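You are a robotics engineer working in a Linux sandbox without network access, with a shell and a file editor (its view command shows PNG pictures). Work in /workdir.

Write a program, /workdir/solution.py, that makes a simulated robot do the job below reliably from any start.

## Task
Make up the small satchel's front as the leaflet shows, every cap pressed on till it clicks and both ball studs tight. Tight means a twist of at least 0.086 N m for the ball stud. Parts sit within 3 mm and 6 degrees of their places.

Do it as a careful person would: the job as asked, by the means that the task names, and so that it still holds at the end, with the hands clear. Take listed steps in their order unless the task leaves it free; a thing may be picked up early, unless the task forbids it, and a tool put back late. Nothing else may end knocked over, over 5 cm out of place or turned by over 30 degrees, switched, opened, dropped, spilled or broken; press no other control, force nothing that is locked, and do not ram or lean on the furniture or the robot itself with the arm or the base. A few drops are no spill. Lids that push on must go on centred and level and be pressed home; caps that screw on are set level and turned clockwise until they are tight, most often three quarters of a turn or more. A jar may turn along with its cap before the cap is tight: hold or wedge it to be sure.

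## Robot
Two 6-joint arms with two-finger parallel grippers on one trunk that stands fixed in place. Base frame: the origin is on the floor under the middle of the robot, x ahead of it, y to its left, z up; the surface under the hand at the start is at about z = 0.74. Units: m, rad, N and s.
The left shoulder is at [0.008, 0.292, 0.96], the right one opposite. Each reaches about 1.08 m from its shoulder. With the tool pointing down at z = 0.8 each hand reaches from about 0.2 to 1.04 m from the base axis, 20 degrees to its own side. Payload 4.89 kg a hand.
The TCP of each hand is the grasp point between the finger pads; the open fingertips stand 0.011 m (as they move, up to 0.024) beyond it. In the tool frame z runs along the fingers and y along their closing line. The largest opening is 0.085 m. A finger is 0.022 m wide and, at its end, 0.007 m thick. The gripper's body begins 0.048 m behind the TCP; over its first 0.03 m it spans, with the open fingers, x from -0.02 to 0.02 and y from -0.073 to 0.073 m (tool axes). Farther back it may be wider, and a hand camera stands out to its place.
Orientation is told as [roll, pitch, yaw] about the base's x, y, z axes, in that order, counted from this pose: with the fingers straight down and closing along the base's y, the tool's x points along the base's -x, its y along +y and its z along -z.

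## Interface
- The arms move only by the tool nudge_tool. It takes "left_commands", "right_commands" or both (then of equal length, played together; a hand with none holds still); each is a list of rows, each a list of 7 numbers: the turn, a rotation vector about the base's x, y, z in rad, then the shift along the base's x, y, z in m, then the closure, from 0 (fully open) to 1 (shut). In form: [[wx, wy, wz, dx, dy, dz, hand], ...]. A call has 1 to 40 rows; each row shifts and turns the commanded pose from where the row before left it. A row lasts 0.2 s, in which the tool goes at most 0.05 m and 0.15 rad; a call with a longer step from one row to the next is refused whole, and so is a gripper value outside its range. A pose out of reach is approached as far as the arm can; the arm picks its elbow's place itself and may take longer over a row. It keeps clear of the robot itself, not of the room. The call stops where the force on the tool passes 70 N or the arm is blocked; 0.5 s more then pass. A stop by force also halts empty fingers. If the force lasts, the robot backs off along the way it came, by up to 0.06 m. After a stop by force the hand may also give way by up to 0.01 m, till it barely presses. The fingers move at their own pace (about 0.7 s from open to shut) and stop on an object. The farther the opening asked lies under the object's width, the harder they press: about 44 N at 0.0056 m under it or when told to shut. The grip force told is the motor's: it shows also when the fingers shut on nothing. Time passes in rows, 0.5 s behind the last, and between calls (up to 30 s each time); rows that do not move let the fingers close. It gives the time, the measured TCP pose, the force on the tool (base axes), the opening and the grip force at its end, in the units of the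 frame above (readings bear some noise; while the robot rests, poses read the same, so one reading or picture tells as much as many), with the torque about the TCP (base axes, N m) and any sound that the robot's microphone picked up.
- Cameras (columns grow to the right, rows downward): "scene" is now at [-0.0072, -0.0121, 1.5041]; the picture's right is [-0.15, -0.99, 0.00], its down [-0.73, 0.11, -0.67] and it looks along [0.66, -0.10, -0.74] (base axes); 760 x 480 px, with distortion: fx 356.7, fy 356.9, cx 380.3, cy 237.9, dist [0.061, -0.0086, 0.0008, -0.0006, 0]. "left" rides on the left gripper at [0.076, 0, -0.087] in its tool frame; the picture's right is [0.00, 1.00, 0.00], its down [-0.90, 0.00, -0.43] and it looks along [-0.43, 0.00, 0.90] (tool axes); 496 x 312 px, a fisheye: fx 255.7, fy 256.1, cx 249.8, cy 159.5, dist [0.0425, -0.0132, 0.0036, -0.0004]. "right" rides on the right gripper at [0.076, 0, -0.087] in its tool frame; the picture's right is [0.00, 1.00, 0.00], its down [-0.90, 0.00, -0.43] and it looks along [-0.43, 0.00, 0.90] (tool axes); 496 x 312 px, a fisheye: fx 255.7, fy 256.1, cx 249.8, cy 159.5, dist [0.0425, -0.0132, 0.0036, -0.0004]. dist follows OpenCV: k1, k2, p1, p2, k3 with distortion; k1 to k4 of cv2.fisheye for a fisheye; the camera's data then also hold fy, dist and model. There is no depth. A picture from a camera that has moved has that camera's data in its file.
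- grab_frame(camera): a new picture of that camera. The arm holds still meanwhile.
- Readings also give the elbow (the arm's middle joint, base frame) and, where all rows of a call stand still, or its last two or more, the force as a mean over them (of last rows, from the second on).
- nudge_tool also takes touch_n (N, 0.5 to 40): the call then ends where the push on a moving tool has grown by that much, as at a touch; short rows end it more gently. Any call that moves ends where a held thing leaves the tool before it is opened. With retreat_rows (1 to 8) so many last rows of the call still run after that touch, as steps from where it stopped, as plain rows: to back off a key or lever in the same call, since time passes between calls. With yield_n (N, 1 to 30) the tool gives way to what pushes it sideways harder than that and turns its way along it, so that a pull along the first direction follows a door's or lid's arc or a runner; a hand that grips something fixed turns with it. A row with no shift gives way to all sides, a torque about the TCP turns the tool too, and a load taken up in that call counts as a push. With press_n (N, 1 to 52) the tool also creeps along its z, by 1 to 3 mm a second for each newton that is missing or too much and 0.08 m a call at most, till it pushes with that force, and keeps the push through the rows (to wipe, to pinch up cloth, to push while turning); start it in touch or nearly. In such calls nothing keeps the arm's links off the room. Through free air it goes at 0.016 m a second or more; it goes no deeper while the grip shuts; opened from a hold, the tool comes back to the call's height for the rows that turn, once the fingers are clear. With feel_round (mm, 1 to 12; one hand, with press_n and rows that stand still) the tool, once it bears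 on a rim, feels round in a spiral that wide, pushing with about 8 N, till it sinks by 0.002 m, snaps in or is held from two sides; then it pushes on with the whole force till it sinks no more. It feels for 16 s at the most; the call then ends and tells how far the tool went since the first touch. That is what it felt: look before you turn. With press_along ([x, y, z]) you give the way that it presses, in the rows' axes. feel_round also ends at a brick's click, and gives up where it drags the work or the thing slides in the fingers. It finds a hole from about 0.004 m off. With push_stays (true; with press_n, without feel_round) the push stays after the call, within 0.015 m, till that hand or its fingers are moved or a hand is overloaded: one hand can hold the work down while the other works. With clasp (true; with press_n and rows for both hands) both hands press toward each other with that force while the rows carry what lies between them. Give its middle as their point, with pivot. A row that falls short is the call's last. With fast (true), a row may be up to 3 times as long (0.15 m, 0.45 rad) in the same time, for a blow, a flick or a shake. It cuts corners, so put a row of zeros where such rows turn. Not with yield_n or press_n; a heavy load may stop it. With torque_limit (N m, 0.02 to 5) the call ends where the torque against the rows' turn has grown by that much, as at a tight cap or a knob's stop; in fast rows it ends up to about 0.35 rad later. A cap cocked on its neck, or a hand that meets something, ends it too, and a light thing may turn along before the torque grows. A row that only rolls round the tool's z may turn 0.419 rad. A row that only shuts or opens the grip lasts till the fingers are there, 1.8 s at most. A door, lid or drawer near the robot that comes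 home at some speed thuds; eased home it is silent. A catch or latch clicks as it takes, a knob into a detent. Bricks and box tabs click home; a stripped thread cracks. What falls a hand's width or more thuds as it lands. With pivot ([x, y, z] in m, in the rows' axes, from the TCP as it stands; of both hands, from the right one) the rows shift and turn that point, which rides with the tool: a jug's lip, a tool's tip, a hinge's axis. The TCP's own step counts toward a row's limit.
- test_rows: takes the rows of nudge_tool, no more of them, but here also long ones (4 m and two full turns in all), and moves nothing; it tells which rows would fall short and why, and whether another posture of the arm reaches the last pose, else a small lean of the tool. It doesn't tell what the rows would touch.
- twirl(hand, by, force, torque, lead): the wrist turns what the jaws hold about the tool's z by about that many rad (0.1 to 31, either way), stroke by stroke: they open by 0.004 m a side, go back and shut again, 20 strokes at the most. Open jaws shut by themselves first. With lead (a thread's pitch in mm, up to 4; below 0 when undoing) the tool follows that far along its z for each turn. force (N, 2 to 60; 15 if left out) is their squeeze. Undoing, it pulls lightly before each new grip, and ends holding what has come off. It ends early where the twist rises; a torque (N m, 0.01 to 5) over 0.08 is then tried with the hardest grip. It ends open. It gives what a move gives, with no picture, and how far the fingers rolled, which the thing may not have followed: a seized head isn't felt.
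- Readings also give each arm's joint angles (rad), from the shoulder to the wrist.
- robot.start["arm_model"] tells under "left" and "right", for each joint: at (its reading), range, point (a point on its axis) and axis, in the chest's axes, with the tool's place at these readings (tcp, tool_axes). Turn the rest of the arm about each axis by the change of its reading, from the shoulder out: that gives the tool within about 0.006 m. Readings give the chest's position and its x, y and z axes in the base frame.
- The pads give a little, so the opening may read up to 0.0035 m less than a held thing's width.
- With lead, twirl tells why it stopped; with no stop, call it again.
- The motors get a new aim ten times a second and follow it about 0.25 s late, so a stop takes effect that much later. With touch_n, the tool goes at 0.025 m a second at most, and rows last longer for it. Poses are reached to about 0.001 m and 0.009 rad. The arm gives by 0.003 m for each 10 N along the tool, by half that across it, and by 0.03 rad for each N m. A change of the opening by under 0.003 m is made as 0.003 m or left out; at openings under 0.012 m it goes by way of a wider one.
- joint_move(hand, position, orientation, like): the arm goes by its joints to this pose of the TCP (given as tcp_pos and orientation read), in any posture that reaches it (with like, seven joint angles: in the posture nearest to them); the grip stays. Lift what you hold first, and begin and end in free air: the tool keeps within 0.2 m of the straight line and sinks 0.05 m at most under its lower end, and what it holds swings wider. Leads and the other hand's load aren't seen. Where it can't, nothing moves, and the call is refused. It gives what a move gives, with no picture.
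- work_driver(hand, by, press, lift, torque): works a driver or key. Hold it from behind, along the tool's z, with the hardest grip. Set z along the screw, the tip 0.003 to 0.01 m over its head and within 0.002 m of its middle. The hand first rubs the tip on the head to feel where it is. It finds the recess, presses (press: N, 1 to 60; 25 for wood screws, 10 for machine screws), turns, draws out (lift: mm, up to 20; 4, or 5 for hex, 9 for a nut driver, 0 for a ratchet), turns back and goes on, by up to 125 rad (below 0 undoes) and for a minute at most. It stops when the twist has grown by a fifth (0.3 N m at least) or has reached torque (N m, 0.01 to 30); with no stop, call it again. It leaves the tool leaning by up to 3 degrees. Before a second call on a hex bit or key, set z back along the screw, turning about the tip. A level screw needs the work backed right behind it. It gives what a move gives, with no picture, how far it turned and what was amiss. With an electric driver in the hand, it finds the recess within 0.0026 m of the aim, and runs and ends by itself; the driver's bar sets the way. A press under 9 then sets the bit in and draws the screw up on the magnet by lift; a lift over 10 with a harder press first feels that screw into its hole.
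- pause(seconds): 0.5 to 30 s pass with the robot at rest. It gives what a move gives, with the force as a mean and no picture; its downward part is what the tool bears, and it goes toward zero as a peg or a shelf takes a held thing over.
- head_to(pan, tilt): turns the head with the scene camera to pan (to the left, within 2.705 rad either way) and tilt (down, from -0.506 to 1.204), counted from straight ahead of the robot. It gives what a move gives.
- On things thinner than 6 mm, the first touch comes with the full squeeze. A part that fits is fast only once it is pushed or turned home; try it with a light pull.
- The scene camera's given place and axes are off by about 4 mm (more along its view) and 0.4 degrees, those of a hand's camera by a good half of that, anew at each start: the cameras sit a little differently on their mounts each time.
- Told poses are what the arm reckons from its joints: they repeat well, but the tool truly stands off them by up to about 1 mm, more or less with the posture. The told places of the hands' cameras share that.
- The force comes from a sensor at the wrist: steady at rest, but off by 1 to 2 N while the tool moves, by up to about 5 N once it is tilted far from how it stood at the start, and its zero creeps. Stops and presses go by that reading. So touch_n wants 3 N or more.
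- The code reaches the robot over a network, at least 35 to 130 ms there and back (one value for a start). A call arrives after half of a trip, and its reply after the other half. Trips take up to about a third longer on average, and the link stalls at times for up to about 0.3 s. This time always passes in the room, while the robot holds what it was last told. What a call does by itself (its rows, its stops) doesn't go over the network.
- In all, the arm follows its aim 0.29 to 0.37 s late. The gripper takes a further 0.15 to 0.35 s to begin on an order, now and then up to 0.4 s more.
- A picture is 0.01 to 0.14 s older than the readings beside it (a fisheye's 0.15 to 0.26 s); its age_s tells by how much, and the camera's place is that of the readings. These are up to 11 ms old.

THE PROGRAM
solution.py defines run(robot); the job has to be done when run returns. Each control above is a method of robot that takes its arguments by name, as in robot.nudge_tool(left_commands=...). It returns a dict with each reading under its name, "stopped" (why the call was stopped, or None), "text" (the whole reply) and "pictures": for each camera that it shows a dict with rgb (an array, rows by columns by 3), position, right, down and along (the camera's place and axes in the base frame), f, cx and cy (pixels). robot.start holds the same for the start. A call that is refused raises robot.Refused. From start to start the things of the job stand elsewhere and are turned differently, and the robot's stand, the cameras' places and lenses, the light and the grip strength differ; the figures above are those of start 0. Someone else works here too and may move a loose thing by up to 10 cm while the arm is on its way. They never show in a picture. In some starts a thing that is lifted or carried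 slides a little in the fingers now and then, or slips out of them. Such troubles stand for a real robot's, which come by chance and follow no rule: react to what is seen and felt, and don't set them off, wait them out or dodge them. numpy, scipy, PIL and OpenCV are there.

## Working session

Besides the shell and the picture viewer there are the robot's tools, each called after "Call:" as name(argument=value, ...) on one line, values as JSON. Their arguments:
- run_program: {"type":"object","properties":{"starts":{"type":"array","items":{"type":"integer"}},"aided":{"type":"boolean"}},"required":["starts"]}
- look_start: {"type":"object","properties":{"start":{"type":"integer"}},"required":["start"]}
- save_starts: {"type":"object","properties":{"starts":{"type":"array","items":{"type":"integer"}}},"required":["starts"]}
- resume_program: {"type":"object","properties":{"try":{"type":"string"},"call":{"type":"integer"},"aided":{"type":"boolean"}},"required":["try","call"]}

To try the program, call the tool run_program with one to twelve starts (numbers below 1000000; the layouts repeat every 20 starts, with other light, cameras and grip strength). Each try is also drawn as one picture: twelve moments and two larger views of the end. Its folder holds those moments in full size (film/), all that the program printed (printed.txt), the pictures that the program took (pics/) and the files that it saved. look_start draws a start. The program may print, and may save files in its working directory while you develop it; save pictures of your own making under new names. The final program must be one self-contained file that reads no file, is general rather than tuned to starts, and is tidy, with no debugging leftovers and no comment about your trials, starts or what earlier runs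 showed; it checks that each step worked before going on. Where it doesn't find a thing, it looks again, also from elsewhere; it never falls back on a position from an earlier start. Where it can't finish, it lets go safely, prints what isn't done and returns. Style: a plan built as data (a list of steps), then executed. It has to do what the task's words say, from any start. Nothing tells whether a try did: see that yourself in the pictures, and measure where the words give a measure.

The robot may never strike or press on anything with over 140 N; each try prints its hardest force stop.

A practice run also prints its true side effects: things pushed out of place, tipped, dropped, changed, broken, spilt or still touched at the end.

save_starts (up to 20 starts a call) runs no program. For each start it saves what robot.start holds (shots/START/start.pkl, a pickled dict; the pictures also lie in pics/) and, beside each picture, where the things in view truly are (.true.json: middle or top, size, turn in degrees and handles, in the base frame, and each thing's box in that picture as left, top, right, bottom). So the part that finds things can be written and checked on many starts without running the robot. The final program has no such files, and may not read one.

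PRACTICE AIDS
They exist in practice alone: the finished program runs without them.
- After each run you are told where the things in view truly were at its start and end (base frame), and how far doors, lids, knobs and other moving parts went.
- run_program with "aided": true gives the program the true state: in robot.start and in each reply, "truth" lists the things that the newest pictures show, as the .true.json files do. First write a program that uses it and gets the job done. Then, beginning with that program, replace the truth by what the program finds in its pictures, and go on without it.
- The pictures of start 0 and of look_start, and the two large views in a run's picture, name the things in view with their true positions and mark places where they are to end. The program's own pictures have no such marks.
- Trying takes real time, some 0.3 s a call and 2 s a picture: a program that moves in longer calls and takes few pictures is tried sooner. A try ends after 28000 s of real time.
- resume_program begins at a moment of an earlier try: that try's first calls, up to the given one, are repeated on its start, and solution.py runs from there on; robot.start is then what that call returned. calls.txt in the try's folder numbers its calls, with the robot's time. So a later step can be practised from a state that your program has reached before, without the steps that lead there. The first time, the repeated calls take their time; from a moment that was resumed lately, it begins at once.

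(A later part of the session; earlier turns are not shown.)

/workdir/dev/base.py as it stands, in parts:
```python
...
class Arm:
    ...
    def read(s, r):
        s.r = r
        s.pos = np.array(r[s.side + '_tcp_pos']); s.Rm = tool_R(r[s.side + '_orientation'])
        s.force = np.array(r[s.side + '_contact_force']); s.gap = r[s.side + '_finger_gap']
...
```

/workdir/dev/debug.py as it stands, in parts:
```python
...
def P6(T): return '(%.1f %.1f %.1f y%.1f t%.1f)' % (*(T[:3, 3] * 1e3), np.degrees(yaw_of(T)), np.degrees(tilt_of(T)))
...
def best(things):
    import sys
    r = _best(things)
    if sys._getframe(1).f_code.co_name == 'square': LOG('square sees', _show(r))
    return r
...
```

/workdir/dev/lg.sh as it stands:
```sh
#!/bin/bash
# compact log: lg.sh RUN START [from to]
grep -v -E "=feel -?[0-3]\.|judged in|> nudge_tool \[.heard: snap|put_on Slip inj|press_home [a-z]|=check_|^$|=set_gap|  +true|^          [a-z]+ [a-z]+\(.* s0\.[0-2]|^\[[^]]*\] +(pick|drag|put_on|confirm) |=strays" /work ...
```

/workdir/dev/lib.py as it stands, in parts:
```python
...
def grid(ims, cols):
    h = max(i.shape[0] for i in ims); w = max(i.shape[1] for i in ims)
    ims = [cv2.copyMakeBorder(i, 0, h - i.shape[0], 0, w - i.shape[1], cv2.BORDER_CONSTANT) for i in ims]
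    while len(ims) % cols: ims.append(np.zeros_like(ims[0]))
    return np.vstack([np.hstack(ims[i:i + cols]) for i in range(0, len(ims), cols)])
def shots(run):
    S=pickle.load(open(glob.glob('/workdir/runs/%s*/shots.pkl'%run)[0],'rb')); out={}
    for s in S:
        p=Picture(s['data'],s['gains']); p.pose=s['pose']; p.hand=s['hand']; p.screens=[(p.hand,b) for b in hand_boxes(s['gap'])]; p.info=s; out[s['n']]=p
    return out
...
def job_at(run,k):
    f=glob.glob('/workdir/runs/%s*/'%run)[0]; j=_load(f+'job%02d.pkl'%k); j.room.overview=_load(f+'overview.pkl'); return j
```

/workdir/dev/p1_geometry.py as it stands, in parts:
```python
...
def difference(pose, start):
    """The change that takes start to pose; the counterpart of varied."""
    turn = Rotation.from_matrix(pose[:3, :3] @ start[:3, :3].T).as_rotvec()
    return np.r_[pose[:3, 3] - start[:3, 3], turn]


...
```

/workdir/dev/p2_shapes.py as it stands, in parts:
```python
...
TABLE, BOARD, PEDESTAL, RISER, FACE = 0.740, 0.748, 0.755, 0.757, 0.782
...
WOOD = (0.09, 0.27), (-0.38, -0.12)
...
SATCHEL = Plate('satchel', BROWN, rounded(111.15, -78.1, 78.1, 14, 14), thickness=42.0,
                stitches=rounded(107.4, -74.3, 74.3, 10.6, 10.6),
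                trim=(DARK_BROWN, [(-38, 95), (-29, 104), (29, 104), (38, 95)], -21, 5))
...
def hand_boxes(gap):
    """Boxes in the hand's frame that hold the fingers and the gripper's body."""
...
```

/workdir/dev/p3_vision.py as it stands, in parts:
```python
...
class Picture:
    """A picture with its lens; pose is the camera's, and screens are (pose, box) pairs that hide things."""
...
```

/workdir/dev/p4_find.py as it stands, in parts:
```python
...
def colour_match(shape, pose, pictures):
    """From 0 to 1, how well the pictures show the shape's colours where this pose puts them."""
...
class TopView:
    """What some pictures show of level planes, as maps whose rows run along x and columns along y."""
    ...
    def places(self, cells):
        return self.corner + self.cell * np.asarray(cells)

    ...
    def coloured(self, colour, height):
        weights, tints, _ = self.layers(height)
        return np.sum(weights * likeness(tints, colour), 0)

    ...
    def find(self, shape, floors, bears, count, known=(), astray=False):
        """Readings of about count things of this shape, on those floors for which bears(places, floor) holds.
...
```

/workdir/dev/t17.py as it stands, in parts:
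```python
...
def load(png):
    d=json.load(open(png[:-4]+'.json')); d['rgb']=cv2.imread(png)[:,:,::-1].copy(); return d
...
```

```bash
cd /workdir; grep -n "======" runs/027_start125/log.txt; awk '/====== 10/{f=1} f' runs/027_start125/log.txt | grep -v -E "^$|  +true|=strays|s0\.[0-2]" | sed -e 's/  */ /g; s/ cpu.*//' | cut -c1-230 | sed -n '8,80p'
```

```text
27:[  28   87.4 p13]  ====== 0 lay the flap panel at (0, 42.1) mm cpu 74 real 433
43:[  48  141.9 p16]  ====== 1 lay the pocket panel at (0, -40.1) mm cpu 76 real 500
59:[  63  166.9 p19]  ====== 8 lay the closing strap at (-54.1, -2) mm cpu 77 real 537
104:[ 121  316.0 p35]  ====== 9 lay the closing strap at (54.1, -2) mm cpu 135 real 828
142:[ 161  398.7 p45]  ====== 10 lay the ring tab at (-89.2, 48.1) mm cpu 161 real 951
[ 169 416.0 p46] @@@@ DROPPED ring tab 7 (677.3 52.0 840.4 y-2.2 t0.3)
[ 169 416.0 p46] !! put_on Slip injected
[ 170 417.6 p46] =set_gap asked 34.0 gap 33.9 grip 0 F[ 0. -0.3 -0.2]
[ 171 418.7 p46] search ring tab [677.32 52. 840.35]
 ring tab(711.7 86.0 740.0 y19.0 t180.0) s0.44
[ 177 426.6 p49] inspect ring tab(711.7 86.0 740.0 y19.0 t180.0) s0.44
 ring tab(712.1 86.1 740.0 y19.0 t180.0) s0.61
[ 183 442.0 p52] =choose Move left ring tab(712.1 86.1 740.0 y19.0 t180.0) s0.61 c32.5 hand(700.4 120.1 765.1 y-71.0 t45.0) -> (409.8 -85.8 769.0 y-105.0 t80.0) STAGE lean -45 part(420.4 -46.0 753.9 y165.0 t55.0)
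[ 183 442.0 p52] pick Move left ring tab(712.1 86.1 740.0 y19.0 t180.0) s0.61 c32.5 hand(700.4 120.1 765.1 y-71.0 t45.0) -> (409.8 -85.8 769.0 y-105.0 t80.0) STAGE lean -45 part(420.4 -46.0 753.9 y165.0 t55.0)
[ 186 448.8 p53] judged in spotted ring tab(712.7 86.2 740.7 y18.7 t180.0) s0.69 col 0.96 d [ 0.55 0.12 0.72 -0. -0. -5.96]
[ 189 454.1 p53] =feel 0.1 xy [-0.1 -0.72] F[-1.5 0.9 0. ] (4,)
[ 190 456.1 p53] =set_gap asked 22.5 gap 19.6 grip 3 F[-1.4 2.8 3.6]
[ 190 456.1 p53] !! pick Trouble the fingers did not get round the ring tab
[ 191 457.6 p53] =set_gap asked 25.6 gap 25.9 grip 0 F[-1.8 1.1 0.1]
[ 192 459.6 p53] search ring tab [701.26 120.08 766.41]
 ring tab(714.3 80.3 740.0 y19.4 t180.0) s0.52
[ 198 467.5 p56] inspect ring tab(714.3 80.3 740.0 y19.4 t180.0) s0.52
 ring tab(714.2 80.6 740.0 y19.8 t180.0) s0.65
[ 204 486.5 p59] =choose Move left ring tab(714.2 80.6 740.0 y19.8 t180.0) s0.65 c32.9 hand(703.0 111.7 766.1 y-70.2 t38.0) -> (410.4 -83.4 771.2 y-105.0 t80.0) STAGE lean -38 part(420.4 -46.2 754.2 y165.0 t62.0)
[ 204 486.5 p59] pick Move left ring tab(714.2 80.6 740.0 y19.8 t180.0) s0.65 c32.9 hand(703.0 111.7 766.1 y-70.2 t38.0) -> (410.4 -83.4 771.2 y-105.0 t80.0) STAGE lean -38 part(420.4 -46.2 754.2 y165.0 t62.0)
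[ 207 492.4 p60] judged in spotted ring tab(714.8 80.8 740.5 y19.6 t180.0) s0.70 col 0.97 d [ 0.57 0.2 0.54 -0. -0. -3.02]
[ 209 496.1 p60] =feel 0.9 xy [ 0.3 -0.18] F[-1.2 0.8 0. ] (4,)
[ 210 498.1 p60] =set_gap asked 22.5 gap 23.1 grip 1 F[-1.3 -0.1 -0.1]
[ 210 498.1 p60] !! pick Trouble the fingers did not get round the ring tab
[ 211 499.7 p60] =set_gap asked 29.1 gap 29.0 grip 0 F[-1.1 0.1 0.2]
[ 212 501.6 p60] search ring tab [704.06 111.75 767.09]
 ring tab(714.3 79.6 740.0 y19.7 t180.0) s0.54
 ring tab(600.3 45.3 782.2 y-1.3 t180.0) s0.30
[ 218 509.5 p63] inspect ring tab(714.3 79.6 740.0 y19.7 t180.0) s0.54
 ring tab(714.5 79.8 740.0 y19.7 t180.0) s0.64
[ 224 524.8 p66] =choose Move right ring tab(714.5 79.8 740.0 y19.7 t180.0) s0.64 c33.0 hand(703.3 110.9 766.1 y-70.3 t38.0) -> (428.6 -15.6 771.2 y75.0 t80.0) STAGE lean -38 part(418.6 -52.8 754.2 y-15.0 t62.0)
[ 224 524.8 p66] pick Move right ring tab(714.5 79.8 740.0 y19.7 t180.0) s0.64 c33.0 hand(703.3 110.9 766.1 y-70.3 t38.0) -> (428.6 -15.6 771.2 y75.0 t80.0) STAGE lean -38 part(418.6 -52.8 754.2 y-15.0 t62.0)
[ 228 538.0 p67] judged in spotted ring tab(714.3 81.0 740.4 y19.4 t180.0) s0.74 col 1.00 d [-0.12 1.24 0.37 -0. -0. -5.48]
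[ 230 541.8 p67] =feel -0.4 xy [ 0.48 -0.21] F[ 0.8 0.3 -1.3] (4,)
[ 231 543.3 p67] =set_gap asked 22.5 gap 22.7 grip 2 F[1.1 1.1 1. ]
[ 231 543.3 p67] !! pick Trouble the fingers did not get round the ring tab
[ 232 544.9 p67] =set_gap asked 28.7 gap 28.3 grip 0 F[ 0.9 0.2 -0.9]
[ 233 546.8 p67] search ring tab [703.61 112.73 766.32]
 ring tab(714.9 78.5 740.0 y20.1 t180.0) s0.55
[ 239 554.8 p70] inspect ring tab(714.9 78.5 740.0 y20.1 t180.0) s0.55
 ring tab(715.2 79.1 740.0 y20.7 t180.0) s0.68
[ 245 569.7 p73] =choose Move right ring tab(715.2 79.1 740.0 y20.7 t180.0) s0.68 c38.9 hand(702.5 112.8 765.1 y-69.3 t45.0) -> (429.2 -13.2 769.0 y75.0 t80.0) STAGE lean -45 part(418.6 -53.0 753.9 y-15.0 t55.0)
[ 245 569.7 p73] pick Move right ring tab(715.2 79.1 740.0 y20.7 t180.0) s0.68 c38.9 hand(702.5 112.8 765.1 y-69.3 t45.0) -> (429.2 -13.2 769.0 y75.0 t80.0) STAGE lean -45 part(418.6 -53.0 753.9 y-15.0 t55.0)
[ 248 577.2 p74] judged in spotted ring tab(714.8 79.5 740.3 y20.0 t180.0) s0.70 col 0.90 d [ -0.36 0.34 0.25 -0. -0. -11.89]
[ 250 581.0 p74] =feel -0.1 xy [-0.36 -0.27] F[ 0.5 0.7 -0.6] (4,)
[ 251 582.5 p74] =set_gap asked 22.5 gap 23.1 grip 1 F[0.6 0.9 0.6]
[ 251 582.5 p74] !! pick Trouble the fingers did not get round the ring tab
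[ 252 583.9 p74] =set_gap asked 29.1 gap 28.7 grip 0 F[ 0.9 0.7 -0.6]
[ 253 585.9 p74] search ring tab [702.03 113.21 765.2 ]
 ring tab(714.8 77.6 740.0 y21.1 t180.0) s0.54
[ 259 595.4 p77] inspect ring tab(714.8 77.6 740.0 y21.1 t180.0) s0.54
 ring tab(715.2 77.9 740.0 y21.5 t180.0) s0.63
[ 265 608.1 p80] =choose Move left ring tab(715.2 77.9 740.0 y21.5 t180.0) s0.63 c39.4 hand(702.0 111.3 765.1 y-68.5 t45.0) -> (409.8 -85.8 769.0 y-105.0 t80.0) STAGE lean -45 part(420.4 -46.0 753.9 y165.0 t55.0)
[ 265 608.1 p80] pick Move left ring tab(715.2 77.9 740.0 y21.5 t180.0) s0.63 c39.4 hand(702.0 111.3 765.1 y-68.5 t45.0) -> (409.8 -85.8 769.0 y-105.0 t80.0) STAGE lean -45 part(420.4 -46.0 753.9 y165.0 t55.0)
[ 269 620.6 p81] judged in spotted ring tab(715.8 77.2 740.8 y21.2 t180.0) s0.69 col 0.95 d [ 0.57 -0.62 0.83 -0. 0. -5.25]
[ 272 626.0 p81] =feel 0.5 xy [-0.52 0.12] F[-1.9 0.9 0.6] (4,)
[ 273 627.7 p81] =set_gap asked 22.5 gap 22.4 grip 1 F[-1.7 1.4 1.9]
[ 273 627.7 p81] !! pick Trouble the fingers did not get round the ring tab
[ 274 629.1 p81] =set_gap asked 28.4 gap 28.3 grip 0 F[-2.1 1.2 0.4]
[ 275 631.1 p81] search ring tab [702.16 111. 766.24]
 ring tab(715.6 73.6 740.0 y22.2 t180.0) s0.43
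[ 281 638.9 p84] inspect ring tab(715.6 73.6 740.0 y22.2 t180.0) s0.43
 ring tab(715.8 74.0 740.0 y22.1 t180.0) s0.59
[ 287 657.8 p87] =choose Move left ring tab(715.8 74.0 740.0 y22.1 t180.0) s0.59 c46.3 hand(711.5 84.6 760.0 y22.1 t0.0) -> (427.5 -49.5 760.6 y-90.0 t0.0) STAGE lean 0 part(416.0 -49.5 740.5 y-90.0 t180.0)
[ 287 657.8 p87] pick Move left ring tab(715.8 74.0 740.0 y22.1 t180.0) s0.59 c46.3 hand(711.5 84.6 760.0 y22.1 t0.0) -> (427.5 -49.5 760.6 y-90.0 t0.0) STAGE lean 0 part(416.0 -49.5 740.5 y-90.0 t180.0)
[ 290 665.9 p88] judged in spotted ring tab(716.1 74.2 740.2 y22.5 t180.0) s0.36 col 0.69 d [ 0.33 0.29 0.16 -0. -0. 5.96]
[ 292 669.7 p88] =feel -0.1 xy [-0.04 -0.57] F[-0.5 0. 0.2] (4,)
[ 293 671.5 p88] =set_gap asked 47.0 gap 51.4 grip 19 F[-1.1 0. 3.4]
[ 294 673.0 p88] set_down (416.0 -49.5 740.5 y-90.0 t180.0)
[ 297 681.8 p88] =feel 4.2 xy [ 0.17 -0.05] F[-0.4 0.1 1.9] ()
[ 298 683.6 p88] =set_gap asked 85.0 gap 85.1 grip 0 F[-0.6 0.4 0.7]
[ 299 685.0 p88] inspect ring tab(416.0 -49.5 740.5 y-90.0 t180.0) s1.00
 ring tab(415.6 -49.5 740.0 y-90.6 t180.0) s0.58
```

```bash
cd /workdir; head -30 runs/027_start126/log.txt | cut -c1-260; head -20 runs/027_start126/calls.txt | cut -c1-200; echo; head -8 runs/027_start135/log.txt | cut -c1-200
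```

```text
[   0    0.0 p0]  /workdir/runs/027_start126 126 (0, 8, 9, 10, 11, 14, 15, 16, 17, 22, 23) {210, 211}
[   9   20.6 p4]  =calibrate left mount [ 2.2   0.37  2.35 -0.26 -6.1  -2.93] rise 2.0 sat (618.7 -142.5 782.0 y-99.1 t0.0)
[  15   34.6 p7]  =laid_out 
          ring tab(762.2 198.2 761.0 y-105.7 t0.0) s0.57
[  22   58.1 p10]  =calibrate right mount [ 1.92  2.41 -2.98  0.73  0.73  1.03] rise -0.4 sat (620.3 -142.0 782.0 y-99.2 t0.0)
[  28   70.8 p13]  =laid_out 
          eye cap(582.7 -454.4 755.0 y-0.0 t0.0) s0.80
          eye cap(600.6 -495.7 755.0 y-0.0 t0.0) s0.73
          silver concho(624.0 -436.1 755.0 y0.0 t0.0) s0.58
          ball stud(665.6 -417.9 755.0 y0.0 t0.0) s0.57
          silver concho(642.3 -477.4 755.0 y0.0 t0.0) s0.52
          nose cap(619.3 -537.2 755.0 y0.0 t0.0) s0.52
          ball stud(691.1 -470.4 756.2 y21.7 t90.0) s0.50
          closing strap(564.4 -409.6 761.0 y-66.2 t0.0) s0.45
          closing strap(544.6 -364.5 761.0 y-66.2 t0.0) s0.45
          rivet cap(518.3 -532.1 755.0 y-0.0 t0.0) s0.42
          rivet cap(541.2 -472.1 755.0 y-0.0 t0.0) s0.41
          rivet cap(500.0 -491.5 755.0 y0.0 t0.0) s0.41
          rivet cap(559.6 -514.3 755.0 y0.0 t0.0) s0.39
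          rivet cap(578.3 -555.5 755.0 y-0.0 t0.0) s0.37
          rivet cap(536.4 -573.1 755.0 y-0.0 t0.0) s0.27
[  28   70.8 p13]  ====== 0 lay the flap panel at (0, 42.1) mm cpu 71 real 370
[  28   70.8 p13]  search flap panel [ 620.28 -142.03  782.  ]
[  34  108.5 p16]   =strays cpu 101
          ring tab(719.3 51.8 757.9 y-105.7 t0.0) s0.52
          cat badge(680.8 51.3 743.3 y-13.2 t180.0) s0.26
          cat badge(631.2 -323.6 748.0 y-154.6 t180.0) s0.24
          ring tab(730.0 26.4 740.0 y68.7 t180.0) s0.23
            true flap panel [647. 150. 759.]
[  34  108.5 p16]   inspect ring tab(719.3 51.8 757.9 y-105.7 t0.0) s0.52
1 4.2 s nudge_tool
2 5.9 s nudge_tool
3 6.0 s grab_frame
4 15.4 s nudge_tool
5 15.5 s grab_frame
6 18.0 s nudge_tool
7 18.1 s grab_frame
8 20.6 s nudge_tool
9 20.7 s grab_frame
10 29.5 s nudge_tool
11 29.6 s grab_frame
12 32.1 s nudge_tool
13 32.2 s grab_frame
14 34.6 s nudge_tool
15 34.7 s grab_frame
16 50.0 s nudge_tool
17 53.2 s nudge_tool
18 53.3 s grab_frame
19 55.6 s nudge_tool
20 55.7 s grab_frame

[   0    0.0 p0]  /workdir/runs/027_start135 135 (0, 1, 2, 3) {102, 103}
[  10   23.4 p4]  !! calibrate Trouble the left camera does not show the satchel
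[  19   42.3 p8]  =calibrate left mount [-3.52  0.97  4.92  0.07  2.18  0.03] rise 1.4 sat (741.1 -43.1 782.0 y-87.3 t0.0)
[  25   54.8 p11]  =laid_out 
          pocket panel(570.9 252.6 761.0 y-103.2 t0.0) s0.77
          ring tab(767.4 286.7 761.0 y-103.0 t0.0) s0.76
          ring tab(731.4 134.7 761.0 y-103.6 t0.0) s0.76
          flap panel(658.6 231.9 761.0 y-103.2 t0.0) s0.74
```

```bash
cd /workdir; export OMP_NUM_THREADS=1 OPENBLAS_NUM_THREADS=1; cat > /tmp/v.py <<'EOF'
exec(open('/workdir/dev/lib.py').read())
ims=[]
for run,ns in (('027_start126',(2,3,5,7)),('027_start135',(2,3,4,7))):
    L=pickle.load(open('runs/%s/shots.pkl'%run,'rb'))
    for s in L[:10]: print(run,s['n'],s['side'],s['gains'],P6(s['hand']))
    idx=(0,1,3,5) if '126' in run else (0,1,2,4)
    ims+=[L[i]['data']['rgb'][:,:,::-1] for i in idx]
cv2.imwrite('pics/a.png',grid(ims,4)[:,:,:])
EOF
python3 /tmp/v.py
```

```text
027_start126 4 left [1.08 1.09 1.16] (609.4 -130.3 881.7 y-51.5 t0.2)
027_start126 4 left [1.08 1.09 1.16] (605.7 -135.9 880.6 y-0.2 t0.1)
027_start126 4 left [1.08 1.09 1.16] (609.2 -145.3 880.9 y51.7 t0.1)
027_start126 5 left [1.08 1.09 1.16] (609.6 340.8 917.9 y51.6 t0.4)
027_start126 6 left [1.08 1.09 1.16] (604.2 348.7 918.3 y0.1 t0.2)
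027_start126 7 left [1.08 1.09 1.16] (608.8 356.5 918.2 y-51.6 t0.0)
027_start126 10 right [1.02 1.07 1.19] (614.3 -134.8 882.8 y-51.5 t0.2)
027_start126 10 right [1.02 1.07 1.19] (610.6 -141.7 882.9 y0.1 t0.3)
027_start126 10 right [1.02 1.07 1.19] (614.0 -150.2 883.1 y51.5 t0.3)
027_start126 11 right [1.02 1.07 1.19] (569.9 -447.0 918.9 y51.1 t0.2)
027_start135 4 left [0.99 1.   1.11] (741.8 -32.1 881.4 y-51.7 t0.3)
027_start135 4 left [0.99 1.   1.11] (737.8 -40.2 880.9 y0.0 t0.3)
027_start135 4 left [0.99 1.   1.11] (742.1 -47.7 881.0 y51.8 t0.1)
027_start135 8 left [0.99 1.   1.11] (742.2 -33.1 881.2 y-51.4 t0.4)
027_start135 8 left [0.99 1.   1.11] (738.0 -39.9 881.4 y-0.1 t0.2)
027_start135 8 left [0.99 1.   1.11] (742.4 -48.4 880.4 y51.5 t0.3)
027_start135 9 left [0.99 1.   1.11] (667.6 220.4 918.8 y51.9 t0.2)
027_start135 10 left [0.99 1.   1.11] (665.1 228.9 918.3 y-0.0 t0.1)
027_start135 11 left [0.99 1.   1.11] (668.9 237.1 918.4 y-51.6 t0.2)
027_start135 14 right [1.04 1.07 1.21] (736.1 -36.7 882.5 y-51.1 t0.2)
```

View /workdir/pics/a.png

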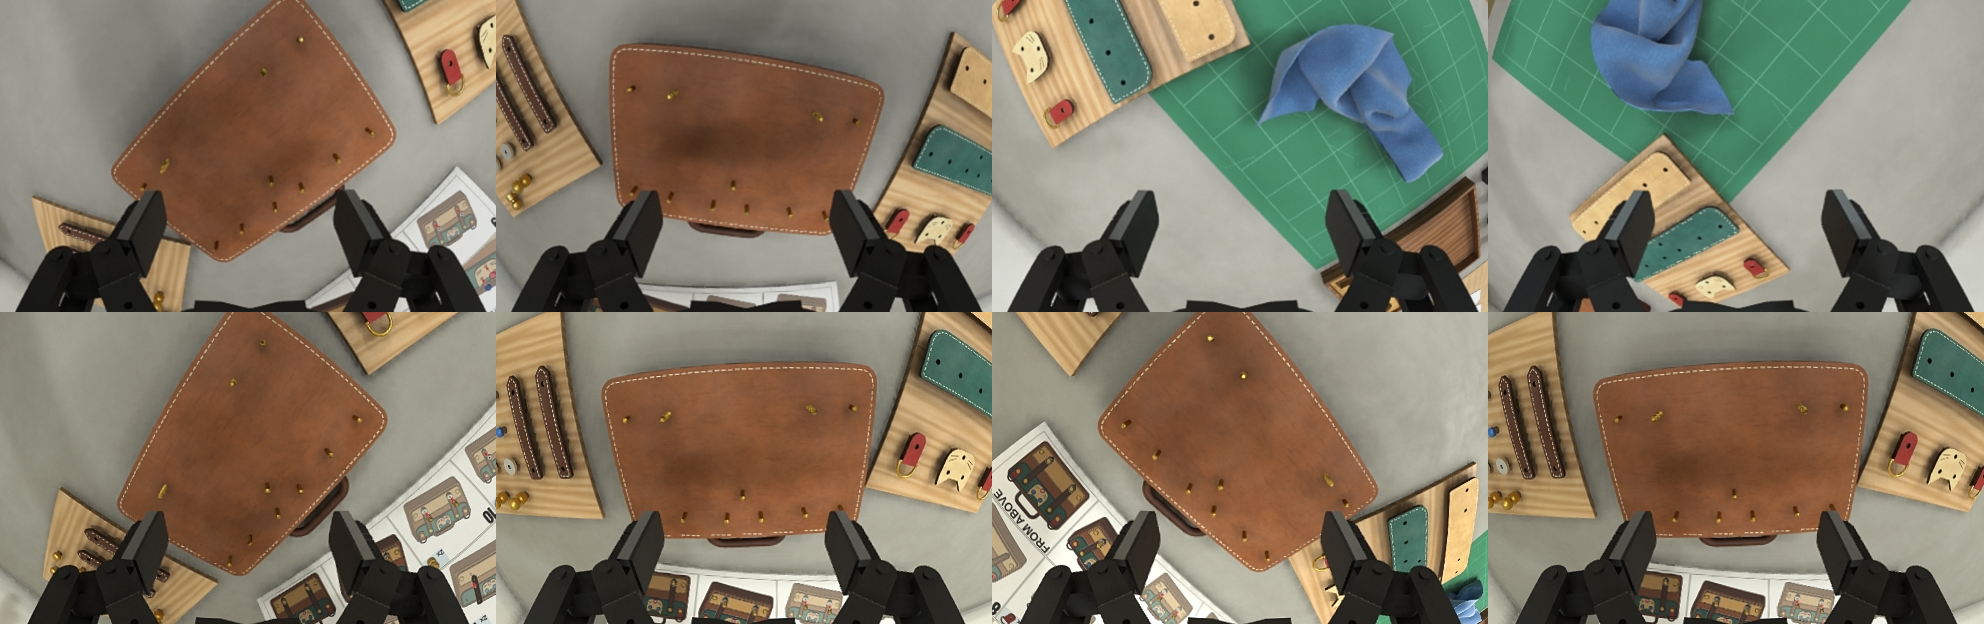

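```bash
cd /workdir; export OMP_NUM_THREADS=1 OPENBLAS_NUM_THREADS=1; cat > /tmp/v.py <<'EOF'
exec(open('/workdir/dev/lib.py').read())
for run in sorted(glob.glob('runs/027_start*')):
    L=pickle.load(open(run+'/shots.pkl','rb')); j=job_at(run[5:],0); out=[]
    for side in ('left','right'):
        P=[]
        for s in [s for s in L if s['side']==side][:3]:
            p=Picture(s['data'],s['gains']); p.pose=s['pose']; p.screens=[(s['hand'],b) for b in hand_boxes(s['gap'])]; P.append(p)
        f=TopView(P,j.room.satchel[:3,3],0.22).find(SATCHEL,[TABLE],lambda p,f:slice(None),2); t=best(f)
        out.append('%.2f col %.2f d%s'%(t.score,colour_match(SATCHEL,t.pose,P),np.round(difference(t.pose,j.room.satchel)[[0,1,2,5]]*1e3)))
    v=j.room.overview
    wood = (v.coloured(WOOD, BOARD) > 0.6).astype(np.uint8)
    wood = cv2.morphologyEx(wood, cv2.MORPH_OPEN, np.ones((5, 5), np.uint8)); wood = cv2.morphologyEx(wood, cv2.MORPH_CLOSE, np.ones((7, 7), np.uint8))
    patches = [v.places(o[:, 0, ::-1]).astype(np.float32) for o in cv2.findContours(wood, cv2.RETR_EXTERNAL, cv2.CHAIN_APPROX_SIMPLE)[0]]
    print(run[-3:],out,[('%.3f'%cv2.contourArea(p),'%.2f'%p[:,0].mean(),'%.2f'%(p[:,1].mean()-j.room.satchel[1,3])) for p in patches if cv2.contourArea(p)>0.004])
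EOF
python3 /tmp/v.py; grep -n "fell short" -B3 runs/027_start126/log.txt | cut -c1-200 | head -40;  grep "====" runs/027_start126/log.txt | cut -c1-100
```

```text
124 ['0.37 col 0.99 d[-0. -2. -3. -0.]', '0.57 col 0.99 d[1. 0. 2. 0.]'] [('0.022', '0.82', '0.29'), ('0.022', '0.63', '0.29'), ('0.052', '0.65', '-0.27')]
125 ['0.28 col 0.93 d[ 0. -2. -1.  5.]', '0.64 col 1.00 d[-0. -1. -2.  3.]'] [('0.021', '0.79', '0.31'), ('0.053', '0.72', '-0.32'), ('0.022', '0.62', '0.27')]
126 ['0.31 col 0.96 d[-5.  1. -2.  7.]', '0.23 col 0.97 d[-1.  0.  1. -1.]'] [('0.022', '0.74', '0.27'), ('0.021', '0.57', '0.31'), ('0.052', '0.57', '-0.28'), ('0.005', '0.53', '0.79')]
128 ['0.33 col 0.98 d[ 0. -0. -4. -8.]', '0.57 col 0.98 d[ 2.  1.  0. -5.]'] [('0.023', '0.66', '0.31'), ('0.055', '0.66', '-0.29'), ('0.022', '0.50', '0.26')]
129 ['0.32 col 0.96 d[ -0.  -3.  -3. -15.]', '0.80 col 0.99 d[ 0. -0.  3. -0.]'] [('0.022', '0.74', '0.28'), ('0.054', '0.76', '-0.34'), ('0.021', '0.57', '0.30')]
130 ['0.34 col 0.98 d[2. 2. 1. 1.]', '0.36 col 0.99 d[ 1. -2.  1.  3.]'] [('0.023', '0.76', '0.31'), ('0.054', '0.70', '-0.27'), ('0.022', '0.58', '0.28')]
131 ['0.44 col 1.00 d[ 1. -3.  1.  4.]', '0.49 col 0.98 d[ 2. -1. -2. -4.]'] [('0.021', '0.86', '0.31'), ('0.022', '0.68', '0.26'), ('0.053', '0.73', '-0.29'), ('0.020', '0.32', '0.04')]
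133 ['0.60 col 1.00 d[ 1. -1. -3.  2.]', '0.44 col 0.95 d[-2. -0.  1.  2.]'] [('0.023', '0.91', '0.27'), ('0.023', '0.74', '0.25'), ('0.055', '0.78', '-0.26'), ('0.007', '0.33', '0.55'), ('0.026', '0.33', '-0.05')]
134 ['0.35 col 0.98 d[4. 3. 1. 3.]', '0.74 col 0.99 d[-0.  0.  3. -1.]'] [('0.023', '0.71', '0.27'), ('0.022', '0.54', '0.25'), ('0.053', '0.56', '-0.28')]
135 ['0.22 col 0.71 d[2. 7. 4. 2.]', '0.30 col 0.98 d[  1.  -2.   1. -15.]'] [('0.022', '0.75', '0.25'), ('0.053', '0.73', '-0.31'), ('0.022', '0.59', '0.29'), ('0.019', '0.32', '0.07')]
156 ['0.46 col 1.00 d[ 1. -1. -2. -0.]', '0.46 col 0.98 d[-3. -1.  2.  1.]'] [('0.024', '0.85', '0.29'), ('0.056', '0.74', '-0.32'), ('0.024', '0.67', '0.25'), ('0.006', '0.31', '0.57'), ('0.028', '0.32', '0.15')]
157 ['0.29 col 0.96 d[ 1.  0. -0.  4.]', '0.49 col 0.98 d[-2.  1. -0.  0.]'] [('0.021', '0.87', '0.30'), ('0.022', '0.70', '0.30'), ('0.052', '0.69', '-0.31'), ('0.008', '0.33', '0.57'), ('0.031', '0.34', '-0.04')]
79-[ 118  513.0 p58]    =strays cpu 465
80-            true flap panel [647. 150. 759.]
81-[ 118  513.0 p58]   inspect cat badge(224.4 -194.3 744.0 y-0.9 t0.0) s0.15
82:[ 120  538.4 p58]   !! inspect Trouble the left arm fell short of its goal
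83:[ 120  538.4 p58]  !! search Trouble the left arm fell short of its goal
--
97-[ 145  627.5 p70]    =strays cpu 536
98-            true flap panel [647. 150. 759.]
99-[ 145  627.5 p70]   inspect cat badge(225.0 -194.9 744.0 y-0.5 t0.0) s0.15
100:[ 147  650.5 p70]   !! inspect Trouble the left arm fell short of its goal
101:[ 147  650.5 p70]  !! search Trouble the left arm fell short of its goal
--
119-[ 178  753.1 p85]    =strays cpu 612
120-            true flap panel [647. 150. 759.]
121-[ 178  753.1 p85]   inspect cat badge(224.6 -195.0 744.0 y-1.4 t0.0) s0.18
122:[ 182  775.0 p86]   !! inspect Trouble the left arm fell short of its goal
123:[ 182  775.0 p86]  !! search Trouble the left arm fell short of its goal
--
137-[ 207  848.9 p98]    =strays cpu 666
138-            true flap panel [647. 150. 759.]
139-[ 207  848.9 p98]   inspect cat badge(225.2 -195.2 744.0 y-0.4 t0.0) s0.15
140:[ 213  875.4 p100]   !! inspect Trouble the left arm fell short of its goal
141:[ 213  875.4 p100]  !! search Trouble the left arm fell short of its goal
--
202-[ 310 1317.6 p148]    =strays cpu 1107
203-            true flap panel [647. 150. 759.]
204-[ 310 1317.6 p148]   inspect cat badge(223.9 -491.9 744.0 y-0.9 t0.0) s0.20
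205:[ 312 1354.2 p148]   !! inspect Trouble the left arm fell short of its goal
206:[ 312 1354.2 p148]  !! search Trouble the left arm fell short of its goal
[  28   70.8 p13]  ====== 0 lay the flap panel at (0, 42.1) mm cpu 71 real 370
[ 433 1765.1 p201]  ====== 8 lay the closing strap at (-54.1, -2) mm cpu 1370 real 3314
[ 452 1797.8 p204]  ====== 9 lay the closing strap at (54.1, -2) mm cpu 1372 real 3353
[ 471 1826.4 p207]  ====== 10 lay the ring tab at (-89.2, 48.1) mm cpu 1373 real 3392
[ 484 1847.5 p209]  ====== 11 lay the ring tab at (89.2, 48.1) mm cpu 1374 real 3417
[ 498 1874.5 p211]  ====== 14 square the ring tab at (-89.2, 48.1) mm cpu 1374 real 3457
[ 514 1900.0 p216]  ====== 15 press the rivet cap at (-89.2, 48.1) mm cpu 1380 real 3505
[ 532 1935.8 p219]  ====== 16 square the ring tab at (89.2, 48.1) mm cpu 1383 real 3560
[ 548 1962.1 p224]  ====== 17 press the rivet cap at (89.2, 48.1) mm cpu 1389 real 3603
[ 569 1999.2 p227]  ====== 22 square the ring tab at (-89.2, 48.1) mm cpu 1392 real 3655
[ 573 2004.3 p229]  ====== 23 square the ring tab at (89.2, 48.1) mm cpu 1395 real 3666
```

```bash
cd /workdir; awk '/ 299 /{f=1} f' runs/027_start125/log.txt | grep -v -E "^$|  +true|=strays|s0\.[0-2]" | sed -e 's/  */ /g; s/ cpu.*//' | cut -c1-250 | sed -n '1,36p'; sed -n '300,318p' runs/027_start125/calls.txt
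```

```text
[ 299 685.0 p88] inspect ring tab(416.0 -49.5 740.5 y-90.0 t180.0) s1.00
 ring tab(415.6 -49.5 740.0 y-90.6 t180.0) s0.58
[ 305 692.5 p91] =choose Move left ring tab(415.6 -49.5 740.0 y-90.6 t180.0) s0.58 c30.1 hand(414.8 -49.5 766.3 y-0.6 t38.0) -> (407.5 -70.3 763.8 y-120.0 t75.0) STAGE lean -38 part(419.7 -49.1 773.3 y-30.0 t67.0)
[ 305 692.5 p91] pick Move left ring tab(415.6 -49.5 740.0 y-90.6 t180.0) s0.58 c30.1 hand(414.8 -49.5 766.3 y-0.6 t38.0) -> (407.5 -70.3 763.8 y-120.0 t75.0) STAGE lean -38 part(419.7 -49.1 773.3 y-30.0 t67.0)
[ 308 700.9 p92] judged in spotted ring tab(415.1 -49.2 740.7 y-90.8 t180.0) s0.76 col 1.00 d [-0.43 0.25 0.67 0. -0. -3.45]
[ 310 704.7 p92] =feel 0.0 xy [ 0.02 -0.35] F[-2.5 1.2 1.7] (4,)
[ 311 706.2 p92] =set_gap asked 15.5 gap 19.9 grip 19 F[-2.6 1.2 1.8]
[ 312 707.8 p92] set_down (419.7 -49.1 773.3 y-30.0 t67.0)
[ 315 716.6 p92] =feel 9.7 xy [ 0.37 -0.35] F[-3.3 2.2 3.5] ()
[ 316 718.6 p92] =set_gap asked 85.0 gap 85.1 grip 0 F[-2.7 1.3 3.3]
[ 317 720.0 p92] inspect ring tab(419.7 -49.1 773.3 y-30.0 t67.0) s1.00
[ 318 722.4 p92] !! inspect Trouble the left arm fell short of its goal
[ 318 722.4 p92] !! set_down Trouble the left arm fell short of its goal
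[ 318 722.4 p92] =choose Move left ring tab(766.5 335.3 761.0 y-83.7 t0.0) s0.70 c1.5 hand(772.0 335.9 780.4 y6.3 t0.0) -> (677.2 52.9 809.4 y-2.0 t0.0) final
[ 318 722.4 p92] pick Move left ring tab(766.5 335.3 761.0 y-83.7 t0.0) s0.70 c1.5 hand(772.0 335.9 780.4 y6.3 t0.0) -> (677.2 52.9 809.4 y-2.0 t0.0) final
[ 319 724.5 p92] !! pick Trouble the left arm fell short of its goal
[ 320 725.9 p92] =set_gap asked 36.4 gap 36.4 grip 0 F[-1.5 0.9 2. ]
[ 322 728.4 p92] =set_gap asked 42.4 gap 42.3 grip 0 F[-1.2 0.6 2. ]
[ 324 730.9 p92] =set_gap asked 48.3 gap 48.3 grip 0 F[-1.2 0.9 1.8]
[ 326 733.4 p92] =set_gap asked 54.3 gap 54.2 grip 0 F[-1.3 0.9 1.9]
[ 328 736.0 p92] =set_gap asked 60.2 gap 60.5 grip 0 F[-1.3 1.2 1.9]
[ 330 738.5 p92] =set_gap asked 66.5 gap 66.5 grip 0 F[-1.3 0.7 1.8]
[ 332 741.0 p92] =set_gap asked 72.5 gap 72.4 grip 0 F[-1. 1.1 1.8]
[ 333 742.0 p92] @@@@ GAVE UP 10 could not lay the ring tab at (-89.2, 48.1) mm
[ 334 743.5 p92] =set_gap asked 78.4 gap 78.4 grip 0 F[-1.3 0.9 2. ]
[ 335 744.5 p92] Traceback (most recent call last):
 File "solution.py", line 2037, in _do2
 try: return _do(self, step)
 ~~~^^^^^^^^^^^^
 File "solution.py", line 1896, in do
 self.persist(step, lambda: self.square(step) if step.action == SQUARE else self.attempt(step))
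 ~~~~~~~~~~~~^^^^^^^^^^^^^^^^^^^^^^^^^^^^^^^^^^^^^^^^^^^^^^^^^^^^^^^^^^^^^^^^^^^^^^^^^^^^^^^^^^
 File "solution.py", line 1891, in persist
 raise GiveUp(f'could not {what}')
<run_path>.GiveUp: could not lay the ring tab at (-89.2, 48.1) mm
During handling of the above exception, another exception occurred:
300 687.2 s nudge_tool
301 687.4 s grab_frame
302 689.8 s nudge_tool
303 690.0 s grab_frame
304 692.5 s nudge_tool
305 692.6 s grab_frame
306 699.7 s nudge_tool
307 700.9 s nudge_tool
308 701.0 s grab_frame
309 702.3 s nudge_tool
310 704.7 s nudge_tool
311 706.2 s nudge_tool
312 707.8 s nudge_tool
313 713.7 s nudge_tool
314 715.0 s nudge_tool
315 716.6 s nudge_tool
316 718.6 s nudge_tool
317 720.0 s nudge_tool
318 722.4 s nudge_tool
```

```bash
cd /workdir; bash dev/lg.sh 027 131 1 175 | grep -v -E "^\[[^]]*\] (inspect|search)" | cut -c1-210 | head -150
```

```text
[ 28 82 p13] ====== 0 lay the flap panel at (0, 42) mm
[ 28 82 p13] =choose Move left flap panel(741 224 761 y-87 t0) s0.74 c1 hand(741 224 776 y92 t0) -> (767 -49 801 y83 t0) final
[ 45 136 p16] ====== 1 lay the pocket panel at (0, -40) mm
[ 45 136 p16] =choose Move left pocket panel(650 220 761 y-87 t0) s0.72 c0 hand(650 220 776 y92 t0) -> (686 -42 801 y83 t0) final
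[ 54 150 p18] refind_satchel
[ 55 155 p18] > nudge_tool ['heard: thud'] stopped in row 16 (left hand): the held thing left the tool; the commanded pose is now the measured one {}
[ 55 155 p18] !! refind_satchel Slip a part slipped from the left hand
[ 55 155 p18] !! put_on Slip a part slipped from the left hand
 pocket panel(439 393 744 y-179 t0) s0.84
 pocket panel(439 393 740 y-179 t180) s0.84
 pocket panel(439 393 744 y-179 t0) s0.87
 pocket panel(439 393 740 y-179 t180) s0.86
[ 69 184 p24] =choose Move left pocket panel(439 393 744 y-179 t0) s0.87 c0 hand(439 393 759 y0 t0) -> (686 -42 801 y83 t0) final
[ 77 204 p25] > nudge_tool [] stopped in row 4 (left hand): the held thing left the tool; the commanded pose is now the measured one {}
[ 77 204 p25] !! put_on Slip a part slipped from the left hand
 pocket panel(438 401 744 y179 t0) s0.82
 pocket panel(438 401 740 y179 t180) s0.81
 pocket panel(438 401 744 y179 t0) s0.86
 pocket panel(438 401 740 y179 t180) s0.85
[ 91 232 p31] =choose Move left pocket panel(438 401 744 y179 t0) s0.86 c0 hand(438 401 759 y-0 t0) -> (686 -42 801 y83 t0) final
[ 101 254 p33] refind_satchel
[ 102 257 p33] > nudge_tool ['heard: thud'] stopped in row 10 (left hand): the held thing left the tool; the commanded pose is now the measured one {}
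[ 102 257 p33] !! refind_satchel Slip a part slipped from the left hand
[ 102 257 p33] !! put_on Slip a part slipped from the left hand
 pocket panel(528 225 748 y-141 t0) s0.65
 pocket panel(528 225 744 y-141 t180) s0.64
 pocket panel(636 221 754 y-87 t180) s0.35
 pocket panel(637 219 755 y-87 t0) s0.30
 pocket panel(528 225 748 y-141 t0) s0.54
 pocket panel(528 225 744 y-141 t180) s0.51
[ 116 290 p39] =choose Move left pocket panel(528 225 748 y-141 t0) s0.54 c0 hand(528 225 764 y38 t0) -> (686 -42 801 y83 t0) final
[ 126 311 p41] refind_satchel
[ 138 336 p46] ====== 8 lay the closing strap at (-54.1, -2) mm
[ 138 336 p46] =choose Move right closing strap(707 -313 761 y-70 t0) s0.66 c0 hand(709 -312 780 y19 t0) -> (736 -38 809 y0 t0) final
[ 146 353 p47] @@@@ DROPPED closing strap 4 (721 -195 840 y11 t0)
 closing strap(718 -292 752 y-70 t0) s0.57
 closing strap(712 -49 783 y-179 t180) s0.41
 closing strap(677 -50 782 y0 t180) s0.35
 closing strap(718 -291 752 y-70 t0) s0.61
[ 160 386 p53] =choose Move right closing strap(691 -267 761 y-70 t0) s0.62 c10 hand(693 -266 780 y19 t0) -> (520 109 764 y-0 t0) STAGE lean 0 part(518 109 744 y-90 t0)
[ 162 403 p54] follow_board closing strap(691 -267 761 y-70 t0) s0.62
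[ 168 412 p57] =follow_board False [array([756.15, 224.48, 748. ]), array([ 725.65, -353.39, 748. ])]
[ 168 412 p57] !! pick Trouble the closing strap is not where it was
 closing strap(695 -280 756 y-70 t33) s0.54
 closing strap(695 -280 756 y-70 t33) s0.43
[ 180 449 p63] =choose Move right closing strap(695 -280 756 y-70 t33) s0.43 c23 hand(697 -279 777 y19 t1) -> (538 -49 769 y0 t0) STAGE lean 0 part(536 -50 748 y-90 t31)
[ 184 477 p64] =feel 4 xy [-0.59 0.13] F[0 1 1. ] (4,)
[ 185 478 p64] !! pick Trouble the fingers did not get round the closing strap
 closing strap(696 -281 756 y-70 t31) s0.43
 closing strap(696 -282 756 y-70 t30) s0.46
[ 199 518 p70] =choose Move right closing strap(696 -282 756 y-70 t30) s0.46 c27 hand(707 -277 779 y19 t15) -> (548 -49 771 y0 t15) STAGE lean 15 part(536 -50 748 y-90 t28)
[ 204 550 p71] !! pick Trouble the fingers did not get round the closing strap
 closing strap(696 -282 755 y-70 t23) s0.50
 closing strap(696 -282 755 y-70 t23) s0.54
[ 218 589 p77] =choose Move right closing strap(696 -282 755 y-70 t23) s0.54 c26 hand(695 -282 778 y19 t30) -> (535 -49 770 y0 t30) STAGE lean -30 part(536 -50 747 y-90 t22)
[ 223 617 p78] !! pick Trouble the fingers did not get round the closing strap
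 closing strap(697 -284 755 y-70 t24) s0.53
 closing strap(696 -283 755 y-70 t22) s0.53
[ 237 658 p84] =choose Move right closing strap(696 -283 755 y-70 t22) s0.53 c26 hand(704 -280 778 y19 t38) -> (544 -49 769 y0 t38) STAGE lean 38 part(536 -50 747 y-90 t22)
[ 242 686 p85] !! pick Trouble the fingers did not get round the closing strap
 closing strap(697 -285 755 y-70 t24) s0.51
 closing strap(658 -134 777 y0 t60) s0.31
 closing strap(697 -285 755 y-70 t23) s0.51
[ 256 723 p91] =choose Move right closing strap(697 -285 755 y-70 t23) s0.51 c27 hand(699 -284 776 y19 t0) -> (538 -49 768 y0 t0) STAGE lean 0 part(536 -50 747 y-90 t22)
[ 260 746 p92] =feel 4 xy [0.29 0.15] F[0 0 1.3] (4,)
[ 261 748 p92] !! pick Trouble the fingers did not get round the closing strap
 closing strap(697 -287 756 y-70 t24) s0.50
 closing strap(615 -372 748 y-160 t180) s0.36
 closing strap(673 -132 793 y0 t180) s0.32
 closing strap(639 -437 747 y-160 t149) s0.37
[ 287 836 p104] =choose Move right closing strap(718 -291 752 y-70 t0) s0.61 c1 hand(707 -295 772 y19 t0) -> (723 -38 810 y0 t0) final
[ 290 856 p105] follow_board closing strap(718 -291 752 y-70 t0) s0.61
[ 296 865 p108] =follow_board False [array([756.15, 224.48, 748. ]), array([ 725.65, -353.39, 748. ])]
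[ 296 865 p108] !! pick Trouble the closing strap is not where it was
 closing strap(721 -297 752 y-70 t0) s0.57
 closing strap(698 -286 752 y-70 t0) s0.50
 closing strap(721 -298 752 y-70 t0) s0.63
 closing strap(697 -286 752 y-70 t0) s0.38
[ 308 899 p114] =choose Move right closing strap(721 -298 752 y-70 t0) s0.63 c19 hand(769 -280 774 y19 t15) -> (587 -49 766 y-0 t15) STAGE lean -15 part(536 -49 744 y-90 t0)
[ 314 918 p115] set_down (536 -49 744 y-90 t0)
[ 317 925 p115] =feel 4 xy [0.87 0.54] F[-0 0 1. ] ()
 closing strap(537 -49 744 y-90 t0) s0.71
[ 325 936 p118] =choose Move right closing strap(537 -49 744 y-90 t0) s0.71 c1 hand(539 -49 764 y-0 t0) -> (736 -38 810 y0 t0) final
[ 340 964 p121] ====== 9 lay the closing strap at (54.1, -2) mm
[ 340 964 p121] =choose Move right closing strap(697 -286 752 y-70 t0) s0.38 c6 hand(689 -289 772 y19 t48) -> (726 -145 810 y0 t48) final
[ 348 979 p122] @@@@ DROPPED closing strap 8 (725 -145 839 y0 t48)
 closing strap(735 -144 788 y-90 t0) s0.61
 closing strap(677 -76 782 y-179 t180) s0.39
 closing strap(734 -144 790 y-90 t0) s0.69
 closing strap(677 -76 782 y-179 t180) s0.39
[ 362 1007 p128] ====== 10 lay the ring tab at (-89.2, 48) mm
[ 362 1007 p128] =choose Move left ring tab(837 149 761 y-87 t0) s0.74 c2 hand(843 150 780 y2 t0) -> (788 -1 809 y0 t0) final
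[ 370 1034 p129] @@@@ DROPPED ring tab 8 (788 -1 839 y1 t0)
 ring tab(711 -10 783 y1 t180) s0.36
 ring tab(740 48 751 y73 t89) s0.53
 ring tab(833 -398 771 y10 t165) s0.44
 ring tab(627 130 748 y-177 t180) s0.31
 ring tab(629 130 744 y-176 t180) s0.31
 ring tab(617 309 748 y1 t180) s0.30
[ 629 1677 p252] =choose Move left ring tab(831 306 761 y-87 t0) s0.76 c1 hand(837 306 780 y2 t0) -> (788 -1 809 y0 t0) final
[ 645 1707 p255] ====== 11 lay the ring tab at (89.2, 48) mm
 ring tab(832 -397 771 y6 t162) s0.43
 ring tab(712 -8 786 y-179 t180) s0.35
 ring tab(626 132 748 y-174 t180) s0.30
 ring tab(740 49 751 y73 t89) s0.53
```

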